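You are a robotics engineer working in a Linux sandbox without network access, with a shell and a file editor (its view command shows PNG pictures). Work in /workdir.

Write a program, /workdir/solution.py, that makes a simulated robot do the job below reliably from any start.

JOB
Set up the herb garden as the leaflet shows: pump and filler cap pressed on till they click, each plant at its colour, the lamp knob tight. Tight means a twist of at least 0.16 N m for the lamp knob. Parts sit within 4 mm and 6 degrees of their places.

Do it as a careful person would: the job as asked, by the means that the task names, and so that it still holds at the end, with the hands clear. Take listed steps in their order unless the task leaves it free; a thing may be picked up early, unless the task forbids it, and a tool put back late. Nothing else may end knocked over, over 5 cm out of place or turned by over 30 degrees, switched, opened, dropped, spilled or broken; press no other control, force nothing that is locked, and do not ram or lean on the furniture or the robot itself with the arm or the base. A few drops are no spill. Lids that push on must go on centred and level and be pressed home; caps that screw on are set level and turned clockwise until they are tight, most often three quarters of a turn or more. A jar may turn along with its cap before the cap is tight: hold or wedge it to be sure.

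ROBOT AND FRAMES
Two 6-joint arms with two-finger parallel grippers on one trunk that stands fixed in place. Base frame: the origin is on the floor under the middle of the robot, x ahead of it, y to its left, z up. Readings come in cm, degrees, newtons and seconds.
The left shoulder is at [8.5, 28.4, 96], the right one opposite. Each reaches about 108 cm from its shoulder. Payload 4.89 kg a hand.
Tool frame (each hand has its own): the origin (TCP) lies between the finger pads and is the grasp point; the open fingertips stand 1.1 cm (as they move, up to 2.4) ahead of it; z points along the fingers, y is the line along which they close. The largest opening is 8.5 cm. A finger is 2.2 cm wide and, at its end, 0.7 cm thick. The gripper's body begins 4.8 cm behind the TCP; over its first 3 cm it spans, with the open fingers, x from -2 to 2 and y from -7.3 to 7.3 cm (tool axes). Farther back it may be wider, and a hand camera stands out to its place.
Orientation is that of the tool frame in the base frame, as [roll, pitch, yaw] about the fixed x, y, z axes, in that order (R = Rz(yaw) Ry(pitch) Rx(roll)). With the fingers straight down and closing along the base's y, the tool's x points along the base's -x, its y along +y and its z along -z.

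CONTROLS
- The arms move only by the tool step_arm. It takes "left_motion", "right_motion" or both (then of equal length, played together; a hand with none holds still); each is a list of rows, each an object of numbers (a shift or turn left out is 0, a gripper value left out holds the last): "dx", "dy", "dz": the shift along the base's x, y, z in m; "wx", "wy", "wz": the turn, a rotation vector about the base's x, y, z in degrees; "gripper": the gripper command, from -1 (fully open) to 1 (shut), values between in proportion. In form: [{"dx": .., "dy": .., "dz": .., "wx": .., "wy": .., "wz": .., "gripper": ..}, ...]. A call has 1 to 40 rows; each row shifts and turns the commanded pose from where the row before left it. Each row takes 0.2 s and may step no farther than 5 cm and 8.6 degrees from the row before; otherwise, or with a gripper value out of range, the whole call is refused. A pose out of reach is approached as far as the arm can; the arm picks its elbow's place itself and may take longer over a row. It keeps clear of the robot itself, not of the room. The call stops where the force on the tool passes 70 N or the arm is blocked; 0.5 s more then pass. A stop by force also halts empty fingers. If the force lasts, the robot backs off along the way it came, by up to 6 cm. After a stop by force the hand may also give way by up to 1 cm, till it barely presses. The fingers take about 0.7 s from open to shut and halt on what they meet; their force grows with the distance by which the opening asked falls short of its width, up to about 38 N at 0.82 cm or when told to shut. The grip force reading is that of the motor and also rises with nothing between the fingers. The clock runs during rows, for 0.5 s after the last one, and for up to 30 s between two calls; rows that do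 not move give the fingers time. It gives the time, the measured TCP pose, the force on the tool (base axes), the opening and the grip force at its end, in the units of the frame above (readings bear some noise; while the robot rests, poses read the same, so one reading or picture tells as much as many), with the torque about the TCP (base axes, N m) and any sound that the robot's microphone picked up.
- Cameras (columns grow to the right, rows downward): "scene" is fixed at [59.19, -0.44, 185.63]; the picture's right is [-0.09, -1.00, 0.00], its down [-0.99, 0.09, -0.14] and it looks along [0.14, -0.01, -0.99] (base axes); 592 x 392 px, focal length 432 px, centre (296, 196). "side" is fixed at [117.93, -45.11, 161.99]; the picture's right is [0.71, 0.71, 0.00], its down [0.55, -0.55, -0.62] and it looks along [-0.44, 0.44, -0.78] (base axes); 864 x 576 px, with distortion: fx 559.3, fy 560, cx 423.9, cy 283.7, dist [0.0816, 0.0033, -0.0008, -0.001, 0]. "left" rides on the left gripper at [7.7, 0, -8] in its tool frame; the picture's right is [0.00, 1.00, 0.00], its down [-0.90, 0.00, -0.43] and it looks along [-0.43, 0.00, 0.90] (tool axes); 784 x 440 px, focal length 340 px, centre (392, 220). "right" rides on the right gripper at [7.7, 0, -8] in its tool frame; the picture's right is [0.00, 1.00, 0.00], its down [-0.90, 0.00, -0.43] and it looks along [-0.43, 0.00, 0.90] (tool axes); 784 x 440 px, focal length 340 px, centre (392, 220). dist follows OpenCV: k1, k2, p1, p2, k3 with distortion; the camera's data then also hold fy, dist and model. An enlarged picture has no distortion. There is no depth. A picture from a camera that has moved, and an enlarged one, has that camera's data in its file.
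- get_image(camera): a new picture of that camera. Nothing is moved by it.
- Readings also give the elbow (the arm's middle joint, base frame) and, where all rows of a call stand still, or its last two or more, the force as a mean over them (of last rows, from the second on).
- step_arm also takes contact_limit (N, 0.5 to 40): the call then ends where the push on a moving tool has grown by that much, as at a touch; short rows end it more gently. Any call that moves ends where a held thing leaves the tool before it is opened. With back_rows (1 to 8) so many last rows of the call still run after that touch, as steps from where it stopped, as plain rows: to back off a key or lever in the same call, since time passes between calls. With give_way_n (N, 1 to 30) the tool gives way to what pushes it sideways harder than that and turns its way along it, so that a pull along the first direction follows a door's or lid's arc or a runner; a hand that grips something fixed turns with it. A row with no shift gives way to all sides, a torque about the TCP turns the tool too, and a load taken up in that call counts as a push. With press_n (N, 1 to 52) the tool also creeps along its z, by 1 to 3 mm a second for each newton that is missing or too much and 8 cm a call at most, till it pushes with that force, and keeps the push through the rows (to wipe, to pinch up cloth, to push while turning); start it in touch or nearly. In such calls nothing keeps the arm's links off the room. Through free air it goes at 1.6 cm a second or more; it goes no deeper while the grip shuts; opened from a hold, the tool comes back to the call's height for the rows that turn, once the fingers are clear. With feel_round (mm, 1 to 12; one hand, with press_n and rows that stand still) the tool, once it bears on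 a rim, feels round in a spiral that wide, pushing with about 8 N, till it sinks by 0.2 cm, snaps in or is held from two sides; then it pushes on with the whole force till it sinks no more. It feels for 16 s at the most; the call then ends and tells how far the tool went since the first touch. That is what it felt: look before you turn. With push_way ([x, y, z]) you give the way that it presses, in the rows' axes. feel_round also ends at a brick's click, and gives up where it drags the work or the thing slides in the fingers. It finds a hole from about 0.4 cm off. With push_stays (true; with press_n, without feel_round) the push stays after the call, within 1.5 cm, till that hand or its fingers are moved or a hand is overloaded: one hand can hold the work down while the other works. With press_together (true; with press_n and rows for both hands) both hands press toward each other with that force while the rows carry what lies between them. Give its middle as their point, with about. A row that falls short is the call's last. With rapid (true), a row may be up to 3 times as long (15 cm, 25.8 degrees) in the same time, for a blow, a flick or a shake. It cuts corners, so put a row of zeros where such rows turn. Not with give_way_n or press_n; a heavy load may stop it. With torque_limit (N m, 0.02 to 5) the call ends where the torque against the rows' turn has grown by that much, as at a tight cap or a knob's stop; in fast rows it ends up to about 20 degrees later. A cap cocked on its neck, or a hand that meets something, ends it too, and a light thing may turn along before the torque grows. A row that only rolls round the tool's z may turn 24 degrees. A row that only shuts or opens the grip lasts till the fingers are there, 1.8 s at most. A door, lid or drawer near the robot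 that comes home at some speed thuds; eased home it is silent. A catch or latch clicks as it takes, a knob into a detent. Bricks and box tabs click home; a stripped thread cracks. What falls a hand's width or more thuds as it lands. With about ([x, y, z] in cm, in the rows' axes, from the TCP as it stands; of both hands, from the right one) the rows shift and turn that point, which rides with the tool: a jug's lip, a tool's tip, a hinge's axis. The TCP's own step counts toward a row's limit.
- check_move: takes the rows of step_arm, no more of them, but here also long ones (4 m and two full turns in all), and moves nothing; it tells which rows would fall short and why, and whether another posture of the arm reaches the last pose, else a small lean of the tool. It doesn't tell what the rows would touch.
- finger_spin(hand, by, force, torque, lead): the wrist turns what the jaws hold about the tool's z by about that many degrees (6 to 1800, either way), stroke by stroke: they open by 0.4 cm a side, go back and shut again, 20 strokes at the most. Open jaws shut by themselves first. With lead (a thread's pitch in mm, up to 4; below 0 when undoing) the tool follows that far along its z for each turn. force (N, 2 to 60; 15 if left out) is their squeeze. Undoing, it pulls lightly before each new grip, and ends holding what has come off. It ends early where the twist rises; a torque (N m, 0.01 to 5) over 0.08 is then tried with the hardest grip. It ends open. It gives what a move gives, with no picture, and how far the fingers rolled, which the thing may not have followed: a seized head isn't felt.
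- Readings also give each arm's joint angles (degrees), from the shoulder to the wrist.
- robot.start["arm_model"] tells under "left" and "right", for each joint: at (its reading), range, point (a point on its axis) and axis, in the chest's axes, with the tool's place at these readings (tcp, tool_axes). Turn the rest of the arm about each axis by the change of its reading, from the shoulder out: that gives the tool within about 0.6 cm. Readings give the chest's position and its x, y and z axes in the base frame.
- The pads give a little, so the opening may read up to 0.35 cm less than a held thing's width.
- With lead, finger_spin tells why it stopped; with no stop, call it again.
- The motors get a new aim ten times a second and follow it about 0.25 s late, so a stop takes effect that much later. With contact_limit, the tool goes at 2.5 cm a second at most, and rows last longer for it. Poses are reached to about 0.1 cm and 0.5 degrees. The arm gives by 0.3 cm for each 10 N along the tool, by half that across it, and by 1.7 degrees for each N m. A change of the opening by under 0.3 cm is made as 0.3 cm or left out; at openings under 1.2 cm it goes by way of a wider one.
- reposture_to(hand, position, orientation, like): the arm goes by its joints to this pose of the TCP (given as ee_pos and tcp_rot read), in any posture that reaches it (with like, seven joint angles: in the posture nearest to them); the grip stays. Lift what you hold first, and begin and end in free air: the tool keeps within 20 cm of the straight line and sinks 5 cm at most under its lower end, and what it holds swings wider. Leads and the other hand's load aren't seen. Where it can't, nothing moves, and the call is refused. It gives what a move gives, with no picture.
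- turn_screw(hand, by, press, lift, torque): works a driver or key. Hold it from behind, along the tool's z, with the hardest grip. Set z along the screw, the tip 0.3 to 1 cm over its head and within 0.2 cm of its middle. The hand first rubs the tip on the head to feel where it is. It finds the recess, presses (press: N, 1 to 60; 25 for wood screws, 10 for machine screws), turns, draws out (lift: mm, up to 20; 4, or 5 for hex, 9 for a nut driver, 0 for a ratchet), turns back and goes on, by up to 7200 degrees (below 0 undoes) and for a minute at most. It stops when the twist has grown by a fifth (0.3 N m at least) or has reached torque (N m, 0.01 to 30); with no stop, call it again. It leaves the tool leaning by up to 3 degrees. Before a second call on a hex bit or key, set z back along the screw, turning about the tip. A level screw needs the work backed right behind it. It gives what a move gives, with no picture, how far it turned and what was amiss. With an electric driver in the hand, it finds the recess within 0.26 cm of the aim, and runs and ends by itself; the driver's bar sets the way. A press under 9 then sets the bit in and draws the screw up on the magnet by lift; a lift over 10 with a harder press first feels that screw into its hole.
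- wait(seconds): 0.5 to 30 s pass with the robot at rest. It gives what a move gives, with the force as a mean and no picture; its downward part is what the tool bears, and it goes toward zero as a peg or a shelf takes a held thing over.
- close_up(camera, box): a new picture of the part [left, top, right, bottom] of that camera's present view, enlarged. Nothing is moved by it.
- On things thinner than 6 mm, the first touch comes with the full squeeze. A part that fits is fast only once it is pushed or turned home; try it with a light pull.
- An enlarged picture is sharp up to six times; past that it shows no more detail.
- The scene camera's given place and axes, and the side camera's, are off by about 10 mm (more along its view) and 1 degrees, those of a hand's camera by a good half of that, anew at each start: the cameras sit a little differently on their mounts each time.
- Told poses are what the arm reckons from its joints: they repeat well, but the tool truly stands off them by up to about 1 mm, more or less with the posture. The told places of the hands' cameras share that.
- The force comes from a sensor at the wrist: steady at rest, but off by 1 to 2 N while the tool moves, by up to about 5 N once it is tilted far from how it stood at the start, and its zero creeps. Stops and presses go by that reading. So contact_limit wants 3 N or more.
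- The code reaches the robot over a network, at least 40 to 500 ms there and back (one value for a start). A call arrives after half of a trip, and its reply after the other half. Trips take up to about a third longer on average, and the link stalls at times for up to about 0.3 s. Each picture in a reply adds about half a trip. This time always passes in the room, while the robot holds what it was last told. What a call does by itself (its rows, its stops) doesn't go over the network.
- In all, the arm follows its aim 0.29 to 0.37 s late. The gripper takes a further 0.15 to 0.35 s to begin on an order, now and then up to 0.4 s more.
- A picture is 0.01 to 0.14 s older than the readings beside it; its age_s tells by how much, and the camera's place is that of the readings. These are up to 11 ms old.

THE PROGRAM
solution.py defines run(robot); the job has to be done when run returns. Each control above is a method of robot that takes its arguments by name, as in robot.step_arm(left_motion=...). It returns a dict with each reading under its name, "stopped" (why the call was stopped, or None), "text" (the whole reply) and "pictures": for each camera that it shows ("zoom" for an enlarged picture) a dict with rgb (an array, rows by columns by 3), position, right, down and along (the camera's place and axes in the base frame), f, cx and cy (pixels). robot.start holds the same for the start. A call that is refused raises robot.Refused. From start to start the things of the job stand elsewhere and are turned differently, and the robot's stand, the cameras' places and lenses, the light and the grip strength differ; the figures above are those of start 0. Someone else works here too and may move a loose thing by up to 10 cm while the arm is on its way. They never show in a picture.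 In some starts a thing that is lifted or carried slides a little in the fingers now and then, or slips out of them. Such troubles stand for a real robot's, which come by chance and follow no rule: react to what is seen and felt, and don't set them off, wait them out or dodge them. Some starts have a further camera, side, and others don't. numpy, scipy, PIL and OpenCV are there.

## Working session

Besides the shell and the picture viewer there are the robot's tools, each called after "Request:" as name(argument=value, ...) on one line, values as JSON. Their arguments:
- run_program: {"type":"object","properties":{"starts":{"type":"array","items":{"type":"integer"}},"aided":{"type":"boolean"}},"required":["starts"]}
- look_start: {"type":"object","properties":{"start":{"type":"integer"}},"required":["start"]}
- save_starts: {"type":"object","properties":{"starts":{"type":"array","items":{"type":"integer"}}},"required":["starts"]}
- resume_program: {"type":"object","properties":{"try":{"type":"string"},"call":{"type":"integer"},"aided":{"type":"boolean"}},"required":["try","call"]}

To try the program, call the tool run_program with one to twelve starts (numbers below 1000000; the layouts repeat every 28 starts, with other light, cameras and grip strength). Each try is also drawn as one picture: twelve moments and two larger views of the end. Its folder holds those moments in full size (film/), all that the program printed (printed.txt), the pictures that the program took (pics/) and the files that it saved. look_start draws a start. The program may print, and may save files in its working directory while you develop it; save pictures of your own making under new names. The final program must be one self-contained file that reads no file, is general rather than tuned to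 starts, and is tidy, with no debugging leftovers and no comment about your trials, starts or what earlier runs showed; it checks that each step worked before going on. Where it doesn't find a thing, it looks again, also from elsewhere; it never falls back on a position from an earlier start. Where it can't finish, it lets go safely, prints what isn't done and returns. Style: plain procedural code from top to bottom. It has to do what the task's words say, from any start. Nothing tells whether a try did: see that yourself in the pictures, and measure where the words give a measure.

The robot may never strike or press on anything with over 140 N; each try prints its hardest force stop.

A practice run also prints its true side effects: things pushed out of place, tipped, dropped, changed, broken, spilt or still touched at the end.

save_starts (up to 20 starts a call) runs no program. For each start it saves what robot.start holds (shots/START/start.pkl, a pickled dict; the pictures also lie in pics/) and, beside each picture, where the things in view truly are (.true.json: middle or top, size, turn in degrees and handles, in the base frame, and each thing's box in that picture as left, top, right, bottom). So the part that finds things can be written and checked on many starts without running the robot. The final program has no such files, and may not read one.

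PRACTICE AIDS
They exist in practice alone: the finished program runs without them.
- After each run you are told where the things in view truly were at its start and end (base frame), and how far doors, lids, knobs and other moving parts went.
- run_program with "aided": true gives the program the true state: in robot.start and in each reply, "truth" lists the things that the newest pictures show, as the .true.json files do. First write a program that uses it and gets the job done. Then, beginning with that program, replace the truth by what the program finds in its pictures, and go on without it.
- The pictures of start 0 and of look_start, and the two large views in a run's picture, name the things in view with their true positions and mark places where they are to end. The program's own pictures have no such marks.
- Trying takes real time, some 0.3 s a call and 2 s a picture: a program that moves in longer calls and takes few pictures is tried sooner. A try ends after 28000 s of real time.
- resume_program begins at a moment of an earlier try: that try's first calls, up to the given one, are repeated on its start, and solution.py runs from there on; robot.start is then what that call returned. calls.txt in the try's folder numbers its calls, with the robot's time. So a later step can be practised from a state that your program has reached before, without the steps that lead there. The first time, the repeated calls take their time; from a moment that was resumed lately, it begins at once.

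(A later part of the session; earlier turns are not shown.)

```bash
cd /workdir && cat src/b_vision.py src/c_motion.py
```

```text
# ---------------------------------------------------------------- pictures

def project(view, points, mount=None):
    """The pixels at which the view shows these points."""
    mount = mounts.get(view["camera"], np.zeros(6)) if mount is None else mount
    local = (carry(view["from_base"], points) - mount[:3]) @ frame(turn=mount[3:])[:3, :3].T
    return local[..., :2] / np.maximum(local[..., 2:], 0.5) * view["f"] + view["centre"]


def eye(view):
    return carry(inverse(view["from_base"]), mounts.get(view["camera"], np.zeros(6))[:3])


def fingertip(width):
    """How far the fingertips stand ahead of the TCP at this opening."""
    return np.sqrt(5.715 ** 2 - (width / 2 - 0.6) ** 2) - 3.28


def fill(image, pixels, value=1):
    hull = cv2.convexHull(np.clip(pixels, -8000, 8000).astype(np.float32))
    cv2.fillConvexPoly(image, np.round(hull * 8).astype(np.int32), value, shift=3)


def make_view(camera, shown):
    """A picture, ready for measuring: even colours, the camera's data, and a mask of what the fingers leave free."""
    u, _, v = np.linalg.svd(np.array([shown["right"], shown["down"], shown["along"]], float))
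    place = frame(shown["position"] - levels.get(camera, 0) * Z)
    place[:3, :3] = (u @ v).T
    rgb = cv2.GaussianBlur(np.asarray(shown["rgb"], np.float32), (0, 0), 0.7)
    if camera not in gains:
        red, green, blue = rgb.reshape(-1, 3).T + 1
        wood = (red > 1.1 * green) & (red < 1.5 * green) & (green > 1.25 * blue) & (green > 50)
        gains[camera] = np.array([125, 97, 65]) / np.median(rgb.reshape(-1, 3)[wood], axis=0)
    view = {"camera": camera, "from_base": inverse(place), "f": shown["f"],
            "centre": np.array([shown["cx"], shown["cy"]]) - 0.5,
            "rgb": rgb * gains[camera].astype(np.float32), "free": np.ones(rgb.shape[:2], np.uint8)}
    if camera != "scene":
        half, tip = now[camera + "_width"] / 2, fingertip(now[camera + "_width"])
        margin = 0.12 if camera in mounts else 0.8
        pad = [(half, tip), (half + 0.7, tip), (half + 1.3, tip - 0.7), (half + 1.3, tip - 4), (half, tip - 4)]
        link = [(half + 0.2, tip - 3.9), (half + 3.2, tip - 4.5), (7, -6.5), (0.7, -6.5)]
        for side in (-1, 1):
            for shape, depth in ((pad, 1.1), (link, 1.5)):
                points = [(x, side * (y + dy), z + margin) for y, z in shape for dy in (-margin, margin)
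                          for x in (-depth - margin, depth + margin)]
                fill(view["free"], project(view, carry(tool(camera), points)), 0)
    return view


def picture(camera):
    return make_view(camera, now["robot"].get_image(camera=camera)["pictures"][camera])


def outline(name, pose, margin=0.0):
    """Points all over the surface of a thing's solids."""
    points = []
    for x, y, hx, hy, radius, foot, top in SOLIDS[kind(name)]:
        heights = np.linspace(foot, top + margin, int((top - foot) / 2) + 2)
        rim = disc(radius + margin, 0)[::4] if radius + margin else np.zeros((1, 3))
        for px in np.linspace(x - hx, x + hx, int(np.ceil(hx)) + 1):
            for py in np.linspace(y - hy, y + hy, int(np.ceil(hy)) + 1):
                points += [rim + (px, py, z) for z in heights]
    return carry(pose, np.concatenate(points))


def without(view, names):
    """The view with these known things, and what the hands hold, blanked out."""
    free, in_hand = view["free"].copy(), [(held[hand]["name"], part_pose(hand)) for hand in held]
    for name, pose in [(name, things[name]) for name in names] + in_hand:
        for points, _, _ in LOOKS[kind(name)]:
            fill(free, project(view, carry(pose, points)), 0)
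    return {**view, "free": free}


def likeness(rgb, colour):
    """How well each pixel has this colour, from 0 to 1."""
    red, green, blue = np.moveaxis(rgb, -1, 0)
    total = red + green + blue + 15
    values = ((red - blue) / total, (2 * green - red - blue) / total, total / 3 - 5)
    result = np.ones(total.shape, np.float32)
    for value, (low, high), soft in zip(values, COLOURS[colour], (0.04, 0.04, 14)):
        result *= np.clip(np.minimum(value - low, high - value) / soft + 0.5, 0, 1)
    return result


def pieces(look, pose, floor):
    """The pieces of a look, in the part's frame, as far as they stand above the floor that hides the rest."""
    for points, colour, use in look[::-1] if tilt_of(pose) > 160 else look:
        heights, use = carry(pose, points)[:, 2], use.split("/")[-fallen(pose)]
        if heights.max() > floor + 0.2 and use != "-":
            yield points + np.outer(np.maximum(floor - heights, 0), pose[2, :3]), colour, use


def top_view(view, corner, size, per_cm):
    """The picture laid out on a level plane (rows along x, columns along y), and where it is valid."""
    grid = np.mgrid[0:size[0], 0:size[1], 0:1].transpose(1, 2, 3, 0)[:, :, 0] / per_cm + corner
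    pixels = project(view, grid).astype(np.float32)
    return (cv2.remap(view["rgb"], pixels, None, cv2.INTER_LINEAR),
            cv2.remap(view["free"], pixels, None, cv2.INTER_NEAREST).astype(np.float32))


def slide(view, look, poses, reach, floor, ground):
    """Slide the look, in each of these poses, over the view. Gives the best score and pose at every shift."""
    middle, camera = poses[0][:3, 3], eye(view)
    main = next(carry(poses[0], points) for points, _, use in pieces(look, poses[0], floor) if "area" in use)
    level = min(main[:, 2].max(), camera[2] - 4)
    per_cm = float(np.clip(70 / np.ptp(main, axis=0).max(), 3, 8 if max(reach) < 20 else 5))
    drawn = []
    for pose in poses:
        rays = [(carry(pose, points) - camera, colour, use) for points, colour, use in pieces(look, pose, floor)]
        drawn.append([((camera + ray * (level - camera[2]) / np.minimum(ray[:, 2:], -3) - middle)[:, :2] * per_cm,
                       colour, use) for ray, colour, use in rays])
    band = max(2, int(0.8 * per_cm))
    spots = np.concatenate([spots for shapes in drawn for spots, _, use in shapes if "area" in use])
    low = np.floor(spots.min(axis=0)).astype(int) - band - 1
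    size = np.ceil(spots.max(axis=0)).astype(int) + band + 2 - low
    steps = np.round(np.array(reach) * per_cm).astype(int)
    rgb, valid = top_view(view, np.r_[middle[:2] + (low - steps) / per_cm, level], size + 2 * steps, per_cm)
    colours = sorted({colour for _, colour, use in drawn[0] if "area" in use})
    masks = {colour: likeness(rgb, colour) * valid for colour in colours + [ground] * bool(ground)}

    def mean(colour, area):
        area = area.astype(np.float32)
        seen = cv2.matchTemplate(valid, area, cv2.TM_CCORR)
        return cv2.matchTemplate(masks[colour], area, cv2.TM_CCORR) / np.maximum(seen, 0.5 * area.sum() + 1)

    scores = []
    kernel = cv2.getStructuringElement(cv2.MORPH_ELLIPSE, (2 * band + 1, 2 * band + 1))
    for shapes in drawn:
        labels = np.zeros(size, np.uint8)
        for spots, colour, use in shapes:
            fill(labels, (spots - low)[:, ::-1], colours.index(colour) + 1 if "area" in use else 99)
        total, weights = 0.0, 1e-6
        for label, colour in enumerate(colours, 1):
            inside = (labels == label).astype(np.uint8)
            around = (cv2.dilate(inside, kernel) > inside) & (labels < 99)
            weight = inside.sum() ** 0.25
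            total, weights = total + weight * (mean(colour, inside) - mean(colour, around)), weights + weight
        score = total / weights
        if ground:
            body = (labels > 0).astype(np.uint8)
            score = score * (0.4 + 0.6 * mean(ground, cv2.dilate(body, kernel) > body))
        scores.append(score)
    return np.max(scores, axis=0), np.argmax(scores, axis=0), steps, per_cm


def search(view, look, poses, reach, floor=0.0, ground=None, count=1):
    """The places within reach of these poses where the view shows the look best, each as score and pose."""
    scores, best, steps, per_cm = slide(view, look, poses, reach, floor, ground)
    found = []
    for _ in range(count):
        peak = np.unravel_index(np.argmax(scores), scores.shape)
        shift = np.r_[(peak - steps) / per_cm, 0]
        if max(reach) > 2 and np.linalg.norm(shift) > 1:
            found += search(view, look, [shifted(pose, shift) for pose in poses], (2, 2), floor, ground)
        else:
            found.append((float(scores[peak]), shifted(poses[best[peak]], shift)))
        cv2.circle(scores, (int(peak[1]), int(peak[0])), int(3 * per_cm), -1, -1)
    return sorted(found, key=lambda entry: -entry[0])


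def nearest_edges(view, pixels, normals, colour, span):
    """How far out along each normal, within the span, a thing of this colour ends, and whether an edge shows there."""
    offsets = np.arange(-span - 2, span + 2.1, 0.5)
    lines = pixels[:, None] + offsets[None, :, None] * normals[:, None]
    rgb = np.mean([cv2.remap(view["rgb"], (lines + aside * normals[:, None, ::-1] * (1, -1)).astype(np.float32), None,
                             cv2.INTER_LINEAR, borderMode=cv2.BORDER_REPLICATE) for aside in (-1.3, 0, 1.3)], axis=0)
    change = np.linalg.norm((rgb[:, 2:] - rgb[:, :-2]) @ CONTRAST, axis=2)
    before, at, after = change[:, 2:-4], change[:, 3:-3], change[:, 4:-2]
    like = likeness(rgb, colour)
    merit = np.sqrt(at) * (0.15 + 0.25 * like[:, :-8] + np.maximum(like[:, :-8] - like[:, 8:], 0))
    merit *= (at >= before) * (at >= after) * np.exp(-0.5 * (offsets[4:-4] / span) ** 2)
    best = np.arange(len(pixels)), np.argmax(merit, axis=1)
    fine = 0.25 * (before - after)[best] / np.minimum((before - 2 * at + after)[best], -1e-6)
    return offsets[4:-4][best[1]] + np.clip(fine, -0.25, 0.25), (at[best] > 3) & (merit[best] > 0)


def edges(view, look, pose, floor, leeway):
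    """Points on the look's outlines, their outward directions in the picture, and the nearest edges that it shows.

    Also gives for each point whether an edge was seen, and the size of a cm in pixels there."""
    shapes = [(points, cv2.convexHull(project(view, carry(pose, points)).astype(np.float32), returnPoints=False)[:, 0],
               colour, use) for points, colour, use in pieces(look, pose, floor)]
    rims = [project(view, carry(pose, points[hull])).astype(np.float32) for points, hull, _, _ in shapes]
    rows = []
    for index, (points, hull, colour, use) in enumerate(shapes):
        if "edge" not in use or len(hull) < 3:
            continue
        free = view["free"].copy()
        for other, (_, _, other_colour, other_use) in enumerate(shapes):
            if other > index and other_use != "area" or other < index and other_colour == colour and "area" in use:
                fill(free, rims[other], 0)
        sides = np.roll(rims[index], -1, axis=0) - rims[index]
        lengths = np.linalg.norm(sides, axis=1) + 1e-6
        ends = np.cumsum(lengths)
        along = np.linspace(0, ends[-1], int(np.clip(ends[-1] / 4, 12, 160)) * 2 + 1)[1::2]
        k = np.searchsorted(ends, along)
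        share = ((ends[k] - along) / lengths[k])[:, None]
        model = points[hull[k]] * share + points[np.roll(hull, -1)[k]] * (1 - share)
        tangent = sides[k] / lengths[k, None]
        normal = tangent[:, ::-1] * (1, -1)
        pixels = project(view, carry(pose, model))
        scale = view["f"] / np.maximum(carry(view["from_base"] @ pose, model)[:, 2], 1)
        span = np.ceil(np.clip(leeway * np.median(scale), 2, 40))
        offset, seen = nearest_edges(view, pixels, normal, colour, span)
        near = (pixels[:, None] + np.array([-2, 2])[None, :, None] * normal[:, None]).astype(np.float32)
        shown = cv2.remap(free, near, None, cv2.INTER_NEAREST).all(axis=1)
        rows.append(np.c_[model, normal, pixels + offset[:, None] * normal, seen, scale][shown])
    rows = np.concatenate(rows) if rows else np.zeros((0, 9))
    return rows[:, :3], rows[:, 3:5], rows[:, 5:7], rows[:, 7] > 0, rows[:, 8]


def fit(views, look, pose, shifts, turns=(), floor=0.0, leeway=0.5, pivot=None, with_mount=False):
    """Shift and turn the pose, along and about these axes, till the look's outlines lie on the views' edges.

    Gives the pose and the share of the outline that agrees. The camera's mount can be fitted along with it."""
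    camera = views[0]["camera"]
    pivot = pose[:3, 3] if pivot is None else pivot
    shifts, turns = np.reshape(shifts, (-1, 3)), np.reshape(turns, (-1, 3))
    values = np.zeros(len(shifts) + len(turns))
    if with_mount:
        values = np.r_[values, mounts.setdefault(camera, np.zeros(6))]
    stiffness = np.r_[np.full(len(shifts), 1.0), np.full(len(values) - len(shifts), 0.1)]

    def posed(values):
        turn = values[len(shifts):len(shifts) + len(turns)] @ turns
        return shifted(turned(pose, turn, pivot), values[:len(shifts)] @ shifts)

    def misses(values):
        now_at, mount = posed(values), values[-6:] if with_mount else None
        return np.concatenate([np.sum((project(view, carry(now_at, model), mount) - pixels) * normal, axis=1)
                               for view, (model, normal, pixels, _, _) in zip(views, found)])

    for width in np.geomspace(leeway, 0.08, 5):
        found = [edges(view, look, posed(values), floor, width) for view in views]
        seen, scale = (np.concatenate([entry[k] for entry in found]) for k in (3, 4))
        if seen.sum() < 12:
            return pose, 0.0
        values = least_squares(lambda v: np.r_[misses(v)[seen], stiffness * v], values, loss="cauchy", max_nfev=12,
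                               f_scale=max(0.5, 0.25 * width * np.median(scale))).x
        if with_mount:
            mounts[camera] = values[-6:]
    return posed(values), float(np.mean(seen & (np.abs(misses(values)) < np.maximum(0.8, 0.04 * scale))))


# ---------------------------------------------------------------- the arms

SIDES = {"left": 1, "right": -1}
OTHER = {"left": "right", "right": "left"}
UPPER_AND_FOREARM, ARM_OFFSET, WRIST_LINK, HAND_LENGTH = 81.6, 13.4, 10.0, 24.2
CAMERA, CAMERA_AIM = np.array([7.7, 0, -8]), np.array([-0.35, 0, 0.94])
WIDE_OPEN = 8.5


def command(control, **arguments):
    """Call one of the robot's controls, keep its readings and count the clicks that it heard."""
    try:
        reply = getattr(now["robot"], control)(**arguments)
    except now["robot"].Refused as refusal:
        raise Trouble(f"{control} was refused: {refusal}") from refusal
    now.update(reply, clicks=now["clicks"] + ("snap" in str(reply.get("heard"))))
    return reply


def tool(hand):
    pose = frame(now[hand + "_ee_pos"] - levels.get(hand, 0) * Z)
    pose[:3, :3] = Rotation.from_euler("xyz", now[hand + "_tcp_rot"], degrees=True).as_matrix()
    return pose


def pointing(position, yaw, lean):
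    """A tool pose whose fingers point down, leaned toward the yaw's direction, with the camera behind them."""
    return upright(position, yaw) @ frame(turn=(180 - lean) * Y)


def heading(pose):
    """The yaw of a tool pose."""
    return np.degrees(np.arctan2(-pose[0, 1], pose[1, 1]))


def backed(pose, length):
    return pose @ frame(-length * Z)


def viewpoint(point, length, yaw, lean):
    """The tool pose from which the hand's camera sees the point from that far."""
    pose = pointing((0, 0, 0), yaw, lean)
    return shifted(pose, point - carry(pose, CAMERA + length * CAMERA_AIM))


def between(start, goals, stride, swing):
    """Tool poses on straight lines through the goals, a stride and a swing apart at most. The wrist never winds up."""
    poses = [start]
    for goal in goals:
        first, yaw = poses[-1], heading(goal) - heading(poses[-1])
        shift, lean = difference(first, turned(goal, -yaw * Z, goal[:3, 3]))
        count = int(np.ceil(max(np.linalg.norm(shift) / stride, (abs(yaw) + np.linalg.norm(lean)) / swing, 1)))
        for share in np.arange(1, count + 1) / count:
            pose = turned(turned(first, share * lean, first[:3, 3]), share * yaw * Z, first[:3, 3])
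            poses.append(shifted(pose, share * shift))
    return poses


def play(hand, rows, **options):
    """Play the rows, and give the last reply."""
    for first in range(0, len(rows), 40):
        reply = command("step_arm", **{hand + "_motion": rows[first:first + 40]}, **options)
        shut = hand in held and now[hand + "_width"] < held[hand]["width"] - 0.45
        if shut or "left the tool" in str(reply["stopped"]):
            raise Lost("it slipped out of the fingers")
        if reply["stopped"]:
            break
    return reply


def move(hand, goals, stride=4.5, swing=8.0, rest=0, **options):
    """Go through the goals on straight lines, then rest for some rows."""
    poses = between(tool(hand), goals, stride, swing)
    steps = [difference(start, goal) for start, goal in zip(poses, poses[1:])]
    rows = [dict(zip(("dx", "dy", "dz", "wx", "wy", "wz"), np.r_[shift / 100, turn].tolist())) for shift, turn in steps]
    return play(hand, rows + [{}] * rest, **options)


def set_opening(hand, opening):
    command("step_arm", **{hand + "_motion": [{"gripper": float(np.clip(1 - 2 * opening / WIDE_OPEN, -1, 1))}]})


def arm_base(hand):
    return np.add(now["chest position"], now["robot"].start["arm_model"][hand]["point"][0])


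def wrist_joints(hand, pose):
    """Where the wrist's last and middle joint and the forearm's end are with the tool in this pose."""
    last = pose[:3, 3] - HAND_LENGTH * pose[:3, 2] - arm_base(hand)
    way = np.arctan2(last[1], last[0]) + SIDES[hand] * np.arcsin(ARM_OFFSET / max(np.hypot(*last[:2]), 20))
    across = np.array([-np.sin(way), np.cos(way), 0])
    link = np.cross(pose[:3, 2], across)
    middle = last - WRIST_LINK * link / np.linalg.norm(link)
    return arm_base(hand) + np.array([last, middle, middle - across * (last @ across)])


def wall_room(forearm):
    """How much farther the forearm's end may move toward the wall that runs along the table's right side."""
    return forearm[1] - table.get("right", -np.inf) - 3.0


def slack(hand, pose):
    """How far the arm is in this pose from the nearest of its limits: its stretch, the wall, the wrist's turn."""
    forearm = wrist_joints(hand, pose)[2]
    stretch = np.linalg.norm(forearm - arm_base(hand))
    return min(UPPER_AND_FOREARM - stretch, wall_room(forearm), 140 - abs(heading(pose)))


def arm_balls(hand, pose):
    """Balls that fill the wrist and the forearm, in the base frame."""
    last, middle, forearm = wrist_joints(hand, pose)
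    centres = np.r_[np.linspace(last, 1.3 * middle - 0.3 * last, 4), np.linspace(middle, forearm, 4),
                    np.linspace(forearm, 0.6 * forearm + 0.4 * arm_base(hand), 8)]
    return np.c_[centres, np.full(len(centres), 4.3)]


def hand_balls(opening):
    """Balls that fill the hand at this opening: x, y, z in the tool frame, and the radius."""
    half, tip = opening / 2, fingertip(opening)
    one_side = [(x, half + 0.36, tip - 0.36, 0.36) for x in (-0.74, 0, 0.74)]
    one_side += [(x, half + 0.63, tip - z, 0.63) for x in (-0.5, 0.5) for z in (1.2, 2.1, 3.0, 3.9)]
    one_side += [(x, half + 1.1, tip - 4.6, 0.9) for x in (-0.7, 0.7)]
    one_side += [(0, half + 2.5, tip - 5.2, 1.0), (0, half / 2 + 4.5, tip / 2 - 6.4, 1.1), (0, 6.2, -7.8, 1.3),
                 (0, 1, -7, 2.1), (0, 2.5, -8.5, 2.1), (8.2, 1.1, -9.8, 1.8), (8.2, 3.3, -9.8, 1.8)]
    middle = [(-4.3, 0, -10.3, 2.3)] + [(0, 0, z, 4.2) for z in (-12, -16, -20, -24)]
    return np.r_[one_side, np.multiply(one_side, (1, -1, 1, 1)), middle]


def part_balls(name, pose):
    points = outline(name, pose)
    return np.c_[points, np.zeros(len(points))]


def clearance(hand, poses, balls, names, floor=-np.inf):
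    """For each pose, the least gap from the balls that ride with it, and from the hand's arm, to those of the things'
    solids that stand above the floor. It is negative where the balls cut into the floor."""
    balls = np.array([np.r_[np.c_[carry(pose, balls[:, :3]), balls[:, 3]], arm_balls(hand, pose) if hand else balls[:0]]
                      for pose in poses])
    centres, radii = balls[..., :3], balls[..., 3]
    gaps = np.full(centres.shape[:2], 50.0)
    for name in names:
        local = (centres - things[name][:3, 3]) @ things[name][:3, :3]
        for x, y, hx, hy, radius, foot, top in SOLIDS[kind(name)]:
            if things[name][2] @ (x, y, top, 1) > floor + 0.15:
                beyond = np.maximum(np.abs(local - (x, y, (foot + top) / 2)) - (hx, hy, (top - foot) / 2), 0)
                aside = np.maximum(np.hypot(beyond[..., 0], beyond[..., 1]) - radius, 0)
                gaps = np.minimum(gaps, np.hypot(aside, beyond[..., 2]) - 0.01)
    above = (centres[..., 2] - radii).min(axis=1) - floor
    return np.where(above < 0, above, (gaps - radii).min(axis=1))


def raised(hand, pose, height):
    """The pose brought up to this height, and as much off the wall and nearer to the arm's base as that needs."""
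    pose = shifted(pose, max(height - pose[2, 3], 0) * Z + max(0.4 - wall_room(wrist_joints(hand, pose)[2]), 0) * Y)
    inward = (arm_base(hand) * (1, 0.6, 1) - pose[:3, 3]) * (1, 1, 0)
    for _ in range(20):
        if slack(hand, pose) < 0.3:
            pose = shifted(pose, inward / np.linalg.norm(inward))
    return pose


def stride_of(hand):
    return 3.5 if hand in held else 4.5


def route(hand, goal):
    """The lowest way, if any, over the things to the goal that leaves room for the hand and what it holds."""
    start, balls = tool(hand), hand_balls(now[hand + "_width"])
    if hand in held:
        balls = np.r_[balls, part_balls(held[hand]["name"], held[hand]["grip"])]
    ends = np.minimum(clearance(hand, [start, goal], balls, things) - 0.3, 1.0)
    margin = 1.5 if distance(start, goal) > 3 or abs(heading(goal) - heading(start)) > 20 else ends.min()
    for height in min(start[2, 3], goal[2, 3]) + np.arange(0, 40, 1.5):
        across = between(raised(hand, start, height), [raised(hand, goal, height)], stride_of(hand) - 0.1, 7.9)
        across = [raised(hand, pose, 0) for pose in across]
        legs = [(start, across[:1], ends[0]), (across[0], across[1:], margin), (across[-1], [goal], ends[1])]
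        if all(clearance(hand, between(first, onward, 1.2, 6), balls, things, TABLE_HEIGHT).min() >= need
               for first, onward, need in legs):
            stops = [pose for before, pose in zip([start] + across, across) if not np.allclose(before, pose)]
            return stops + [shifted(goal, 0.3 * Z), goal]
    return None


def go_over(hand, goal, rest):
    stops = route(hand, goal)
    if not stops:
        raise Trouble(f"there is no free way for the {hand} arm")
    if move(hand, stops, stride_of(hand), rest=rest)["stopped"] or distance(tool(hand), goal) > 1.0:
        raise Trouble(f"the {hand} arm did not get where it was sent")


def park(hand):
    """Take the hand out of the other one's way and out of the scene camera's view of the table."""
    place = pointing(arm_base(hand) * (1, 0.75, 1) + (37, 0, 8), 0, 0)
    if distance(tool(hand), place) > 1.5:
        go_over(hand, place, 0)


def travel(hand, goal, rest=2):
    """Only one hand works at a time: the other one is parked first."""
    park(OTHER[hand])
    now["hand"] = hand
    go_over(hand, goal, rest)
```

```bash
cd /workdir && cat src/d_find.py
```

```text
# ---------------------------------------------------------------- finding things

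ON_THE_TABLE = ["deck", "tank", "basket rack", "plant rack", "block", "lamp", "leaflet", "cap", "pump", "knob",
                "dome 1", "dome 2"]
TOPS = {"basket rack": BASKET_RACK_TOP, "plant rack": PLANT_RACK_TOP, "deck": DECK_TOP, "tank": 0.3, "lamp": 1.4}
LEAST_SCORES = {"dome": 0.7, "tank": 0.3, "leaflet": 0.55, "post": np.inf}
LEAST_SHARES = {"post": 0.55, "basil": np.inf}


def riders(name):
    """All that stands on or in this thing."""
    return [rider for other in stands_on if stands_on[other] == name for rider in [other] + riders(other)]


def carriers(name):
    """The things under this one, from the lowest up, and the thing itself."""
    return (carriers(stands_on[name]) if name in stands_on else []) + [name]


def others_than(name):
    return [other for other in things if name not in carriers(other)]


def relocate(name, pose):
    change = pose @ inverse(things[name])
    for other in [name] + riders(name):
        things[other] = change @ things[other]


def put_on(name, carrier, pose, depth):
    """Note that the thing stands at this pose, so deep in the carrier or, with none, on the table."""
    things[name], stands_on[name], sunk[name] = pose, carrier, depth
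    if not carrier:
        del stands_on[name]


def floor_of(name):
    """The height of the surface round the thing."""
    return things[name][2, 3] + sunk.get(name, 0)


def resting(name, spot):
    """The poses in which a part may rest on this spot, upright or fallen over."""
    return [frame(spot + height * Z, tilt * Y) @ frame(turn=roll * Z)
            for tilt, roll, height in [(0, 0, 0)] + RESTS.get(kind(name), [])]


def middle_of(name, pose):
    return outline(name, pose).mean(axis=0)


def spins(name, pose, limit=180):
    """The pose, turned to all the yaws within the limit that make a difference for this thing."""
    limit = min(limit, 180 if 20 < tilt_of(pose) < 160 else PERIODS.get(kind(name), 0) / 2)
    pivot = middle_of(name, pose) if fallen(pose) else pose[:3, 3]
    return [turned(pose, yaw * Z, pivot) for yaw in np.linspace(-limit, limit, 2 * int(np.ceil(limit / 5)) + 1)]


def ground_of(name):
    return None if name in stands_on or name == "deck" else "wood"


def in_sight(view, name):
    """The share of the thing that lies in the free part of the view."""
    pixels = project(view, outline(name, things[name])).astype(np.float32)
    return cv2.remap(view["free"], pixels[None], None, cv2.INTER_NEAREST).mean()


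def view_of(view, name, everything=False):
    """The view without what may hide the thing or be taken for it, or without everything else that is known."""
    def away(other):
        return np.hypot(*(things[other][:3, 3] - eye(view))[:2])

    others = [other for other in things if other not in carriers(name) and things[other][2, 3] + 6 > floor_of(name)]
    return without(view, [other for other in others if everything or other in riders(name) or away(other) < away(name)])


def locate(view, name, reach=3.5):
    """Look for the thing within reach of where it was. If the view shows it, note its place."""
    look, floor, before, clear = LOOKS[kind(name)], floor_of(name), things[name], view_of(view, name)
    turns = [Z] * (kind(name) in PERIODS and name != "post" or fallen(before))
    if name == "lamp" and name in stands_on:
        turns.append(before[:3, 1])
    pose, share = fit([clear], look, before, [X, Y], turns, floor)
    # The lamp's slots fit about as well one slot aside, so a loose lamp is always searched for by its whole shape.
    loose_lamp = name == "lamp" and name not in stands_on
    if loose_lamp or share < (0.6 if fallen(before) else LEAST_SHARES.get(kind(name), 0.8)):
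        poses = spins(name, before, 180 if reach > 5 or kind(name) == "basil" and not fallen(before) else 10)
        score, pose = search(view_of(view, name, reach > 5), look, poses, (reach, reach), floor, ground_of(name))[0]
        pose, share = fit([clear], look, pose, [X, Y], turns, floor)
        if share < (0.7 if score < LEAST_SCORES.get(kind(name), 0.35) else 0.3 * (view["camera"] in mounts)):
            return False
    relocate(name, pose)
    return True


def look_around(hand):
    """Take a picture and bring up to date the places of the things on the table that it shows well."""
    view = picture(hand)
    for name in list(things):
        if name not in stands_on and name != "leaflet" and not fallen(things[name]):
            if distance(things[name], tool(hand)) < 45 and in_sight(view, name) > 0.8 and not locate(view, name):
                locate(view, name, 13)
    return view


def look_at(hand, point, length, yaw=0):
    """Bring the hand's camera over the point: leaned, turned less or farther off where reach and room demand it."""
    for more, share, lean, turn in itertools.product((0, 8, 16), (1, 0.6, 0.3), range(0, 50, 5), (0, 20, 40)):
        pose = viewpoint(point, length + more, share * yaw + turn * SIDES[hand], lean)
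        if slack(hand, pose) > 0.5 and clearance(hand, [pose], hand_balls(now[hand + "_width"]), things)[0] > 2:
            if route(hand, pose):
                return travel(hand, pose)
    raise Trouble(f"the {hand} camera cannot be brought over the place")


def lookouts():
    """Views of the table from one place after another: first the scene camera's, then those of the hands."""
    for hand in SIDES:
        park(hand)
    yield picture("scene")
    for hand in SIDES:
        for x, y in ((72, 10), (72, 35), (90, 35), (90, 10)):
            look_at(hand, np.array([x, SIDES[hand] * y, TABLE_HEIGHT]), 40)
            yield picture(hand)


def search_table(view, name, rests=1):
    """The place on the table, if any, where the view shows the thing best, in the first so many ways of resting."""
    look = LOOKS["full rack" if name == "basket rack" and name not in things else kind(name)]
    view, found = without(view, others_than(name)), []
    for pose in resting(name, np.array([105 if name == "leaflet" else 90, 0, TABLE_HEIGHT]))[:rests]:
        poses = spins(name, pose, 20 if name == "leaflet" else 180)
        found += search(view, look, poses, (35, 60), TABLE_HEIGHT, None if name == "deck" else "wood", count=3)
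    found = [(score, pose) for score, pose in found if pose[0, 3] > table["front"] - 3]
    score, pose = max(found, key=lambda entry: entry[0], default=(0, None))
    return pose if score > min(LEAST_SCORES.get(kind(name), 0.35), 0.7) else None


def find(hand, name, view):
    """Find the thing in this view, or else from farther off and from other sides, or else all over the table."""
    loose = name not in stands_on and not fallen(things[name])
    if locate(view, name) or loose and locate(view, name, 13):
        return view
    for yaw in (0, 50, -50):
        look_at(hand, middle_of(name, things[name]), 32, yaw)
        view = picture(hand)
        if locate(view, name) or loose and locate(view, name, 15):
            return view
    if kind(name) in RESTS:
        raise Lost("it is not where it was")
    for view in lookouts():
        pose = search_table(view, name)
        if pose is not None:
            look_at(hand, pose[:3, 3], 35)
            relocate(name, shifted(things[name], (pose - things[name])[:3, 3] * (1, 1, 0)))
            view = picture(hand)
            if locate(view, name, 15):
                return view
    raise Trouble(f"the {name} was not found")


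def support_at(point, part):
    """The highest thing on whose top the part may lie at this point, or None for the table."""
    for name in sorted(set(TOPS) & set(things) - {part}, key=lambda name: -things[name][2, 3] - TOPS[name]):
        offsets = [(points - carry(inverse(things[name]), point))[:, :2] for points, _, _ in LOOKS[name]]
        if any(offset.min(axis=0).max() < 0 < offset.max(axis=0).min() for offset in offsets):
            return name
    return None


def refined(views, name, pose):
    """The pose fitted to the views, first as it rests and then freely, each time with how well it then agrees."""
    look, floor, buried = LOOKS[kind(name)], floor_of(name), max(sunk[name], 0)
    things[name] = pose
    views = [view_of(view, name) for view in views]
    for shifts, turns, handicap in (([X, Y], [Z], 0.0), ([X, Y, Z], [X, Y, Z], 0.2)):
        pose, share = fit(views, look, pose, shifts, turns, floor, 0.8, middle_of(name, pose))
        taken = any(kind(other) == kind(name) and distance(things[other], pose) < 1.5 for other in others_than(name))
        if -1 < outline(name, pose)[:, 2].min() - floor + buried < 1.5 + buried and not taken:
            scores = sorted(search(view, look, [pose], (0, 0), floor)[0][0] for view in views)
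            # A cap has the same outline either way up, so the rim inside it counts for more.
            bonus = 0.35 * (name == "cap" and tilt_of(pose) > 135)
            yield share + np.mean(scores[1:]) + bonus - handicap, pose


def guesses(views, name, spot, homes):
    """The ways in which a part may lie near the spot, fitted to the views: each a merit, carrier, pose and depth."""
    look, options = LOOKS[kind(name)], [(*home, True) for home in homes]
    for support in {support_at(point, name) for radius in (0, 5, 10, 15) for point in spot + disc(radius, 0)}:
        level = things[support][2, 3] + TOPS[support] if support else TABLE_HEIGHT
        poses = resting(name, np.r_[spot[:2], level])
        poses += [frame((*spot[:2], level + 0.5), tilt * Y) for tilt in PROPPED.get(kind(name), ()) if not support]
        options += [(support, pose, level - pose[2, 3], False) for pose in poses]
    for carrier, start, depth, at_home in options:
        put_on(name, carrier, shifted(start, (spot - middle_of(name, start)) * (1, 1, 0)), depth)
        floor, poses = floor_of(name), spins(name, things[name])
        found = [entry for view in views
                 for entry in search(view_of(view, name, True), look, poses, (14, 14), floor, count=2)]
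        under = [support_at(middle_of(name, pose), name) for _, pose in found]
        found = [entry for entry, support in zip(found, under) if support == carrier or at_home and support]
        for rough in [pose for _, pose in sorted(found, key=lambda entry: -entry[0])[:3]] + [start] * at_home:
            yield from ((merit, carrier, pose, floor - pose[2, 3]) for merit, pose in refined(views, name, rough))


def find_fallen(hand, name, spot, homes):
    """Look for a part near the spot: in one of its homes, or on the table or on top of something, any way up."""
    views = []
    for yaw in (-95, 0, 95):
        look_at(hand, spot + 3 * Z, 30, yaw)
        views.append(look_around(hand))
    merit, *place = max(guesses(views, name, spot, homes), key=lambda entry: entry[0], default=(0, *homes[0]))
    put_on(name, *place)
    now["just found"] = name if merit > 0.95 else None
    return merit > 0.95


def measure_table(view):
    """Find the table's front and its right side roughly. The side is taken a little too near, for the wall's sake."""
    corner = np.array([40, -90, TABLE_HEIGHT])
    rgb, valid = top_view(view, corner, (200, 360), 2)
    wood = cv2.morphologyEx((likeness(rgb, "wood") * valid > 0.5).astype(np.uint8), cv2.MORPH_OPEN, np.ones((5, 5)))
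    _, labels, stats, _ = cv2.connectedComponentsWithStats(wood)
    top = labels == 1 + np.argmax(stats[1:, cv2.CC_STAT_AREA])
    rows, columns = top[top.any(axis=1)], top.T[top.any(axis=0)]
    table["front"] = corner[0] + np.percentile(np.argmax(columns, axis=1), 25) / 2
    table["right"] = corner[1] + np.percentile(np.argmax(rows, axis=1), 40) / 2 + 3


def measure_side(view):
    """Measure the table's right side closely, if this view of a hand's camera shows it."""
    corner = np.array([table["front"], table["right"] - 12, TABLE_HEIGHT])
    rgb, valid = top_view(view, corner, (200, 64), 4)
    wood = likeness(rgb, "wood")[valid.all(axis=1)] > 0.5
    if len(wood) > 20 and wood[:, 0].mean() < 0.5 < wood[:, -1].mean():
        table["right"] = corner[1] + np.argmax(wood.mean(axis=0) > 0.5) / 4


def calibrate(hand):
    """Find how the hand's camera sits on its mount, from views of the deck's rings from several sides."""
    for _ in range(3):
        look_at(hand, things["deck"][:3, 3], 38)
        views = [picture(hand)]
        find(hand, "deck", views[0])
        for yaw, lean, length in [(30, 20, 34), (80, 0, 32), (120, -10, 32), (0, -10, 28), (-40, 0, 30)]:
            pose = viewpoint(things["deck"][:3, 3], length, -SIDES[hand] * yaw, lean)
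            if slack(hand, pose) > 0.5 and clearance(hand, [pose], hand_balls(now[hand + "_width"]), things)[0] > 3:
                travel(hand, pose)
                views.append(picture(hand))
        pose, share = fit(views, LOOKS["deck"], things["deck"], [X, Y, Z], [Z], leeway=1.2, with_mount=True)
        if share > 0.9:
            levels[hand] = pose[2, 3] - TABLE_HEIGHT
            things["deck"] = shifted(pose, -levels[hand] * Z)
            return
        del mounts[hand]
    raise Trouble(f"the {hand} camera could not be calibrated")


def name_plants(hand):
    """Tell the plants in the rack apart by the colour of what grows on their plugs."""
    amounts = np.zeros((len(RACK_HOLES), 2))
    for yaw in (-25, 25):
        look_at(hand, things["plant rack"][:3, 3] + 6 * Z, 28, yaw)
        view = picture(hand)
        find(hand, "plant rack", view)
        for hole, (x, y) in enumerate(RACK_HOLES):
            crown = np.zeros_like(view["free"])
            fill(crown, project(view, carry(things["plant rack"], disc(1.5, 7.5, 9.5, x=x, y=y))))
            amounts[hole] += [likeness(view["rgb"], colour)[crown > 0].mean() for colour in ("purple", "green")]
    amounts = np.sqrt(amounts / amounts.max(axis=0))
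    costs = np.c_[-amounts, np.zeros(len(amounts))].repeat(2, axis=1)
    for hole, index in zip(*linear_sum_assignment(costs)):
        name = f"{('basil', 'rosemary', 'seed plug')[index // 2]} {index % 2 + 1}"
        pose = things["plant rack"] @ frame((*RACK_HOLES[hole], HOLDER_FLOOR))
        put_on(name, "plant rack", pose, PLANT_RACK_TOP - HOLDER_FLOOR)
    for name in riders("plant rack"):
        locate(view, name, 1)


def survey():
    """Find all the parts, first roughly with the scene camera, then with the hands' cameras."""
    for hand in SIDES:
        move(hand, [shifted(tool(hand), max(104 - tool(hand)[2, 3], 0) * Z)])
    for view in lookouts():
        if not table:
            measure_table(view)
        for name in ON_THE_TABLE:
            pose = None if name in things else search_table(view, name)
            if pose is not None:
                things[name] = pose
        if len(things) == len(ON_THE_TABLE):
            break
    else:
        raise Trouble("not found: " + ", ".join(name for name in ON_THE_TABLE if name not in things))
    for number, (x, y) in enumerate(RACK_HOLES, 1):
        pose = things["basket rack"] @ frame((x, y, BASKET_RACK_TOP - FLANGE))
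        put_on(f"basket {number}", "basket rack", pose, FLANGE)
    put_on("post", "block", things["block"] @ frame(HOLDER_FLOOR * Z), BLOCK_TOP - HOLDER_FLOOR)
    rough = dict(things)
    for hand in SIDES:
        calibrate(hand)
        for name in ["basket rack"] if hand == "left" else ["lamp", "cap", "tank"]:
            look_at(hand, things[name][:3, 3], 38)
            measure_side(look_around(hand))
        if hand == "left":
            name_plants(hand)
    drift = np.median([things[name][:3, 3] - rough[name][:3, 3] for name in ON_THE_TABLE if name != "leaflet"], axis=0)
    things["leaflet"] = shifted(things["leaflet"], drift)
    table["front"] += drift[0]
```

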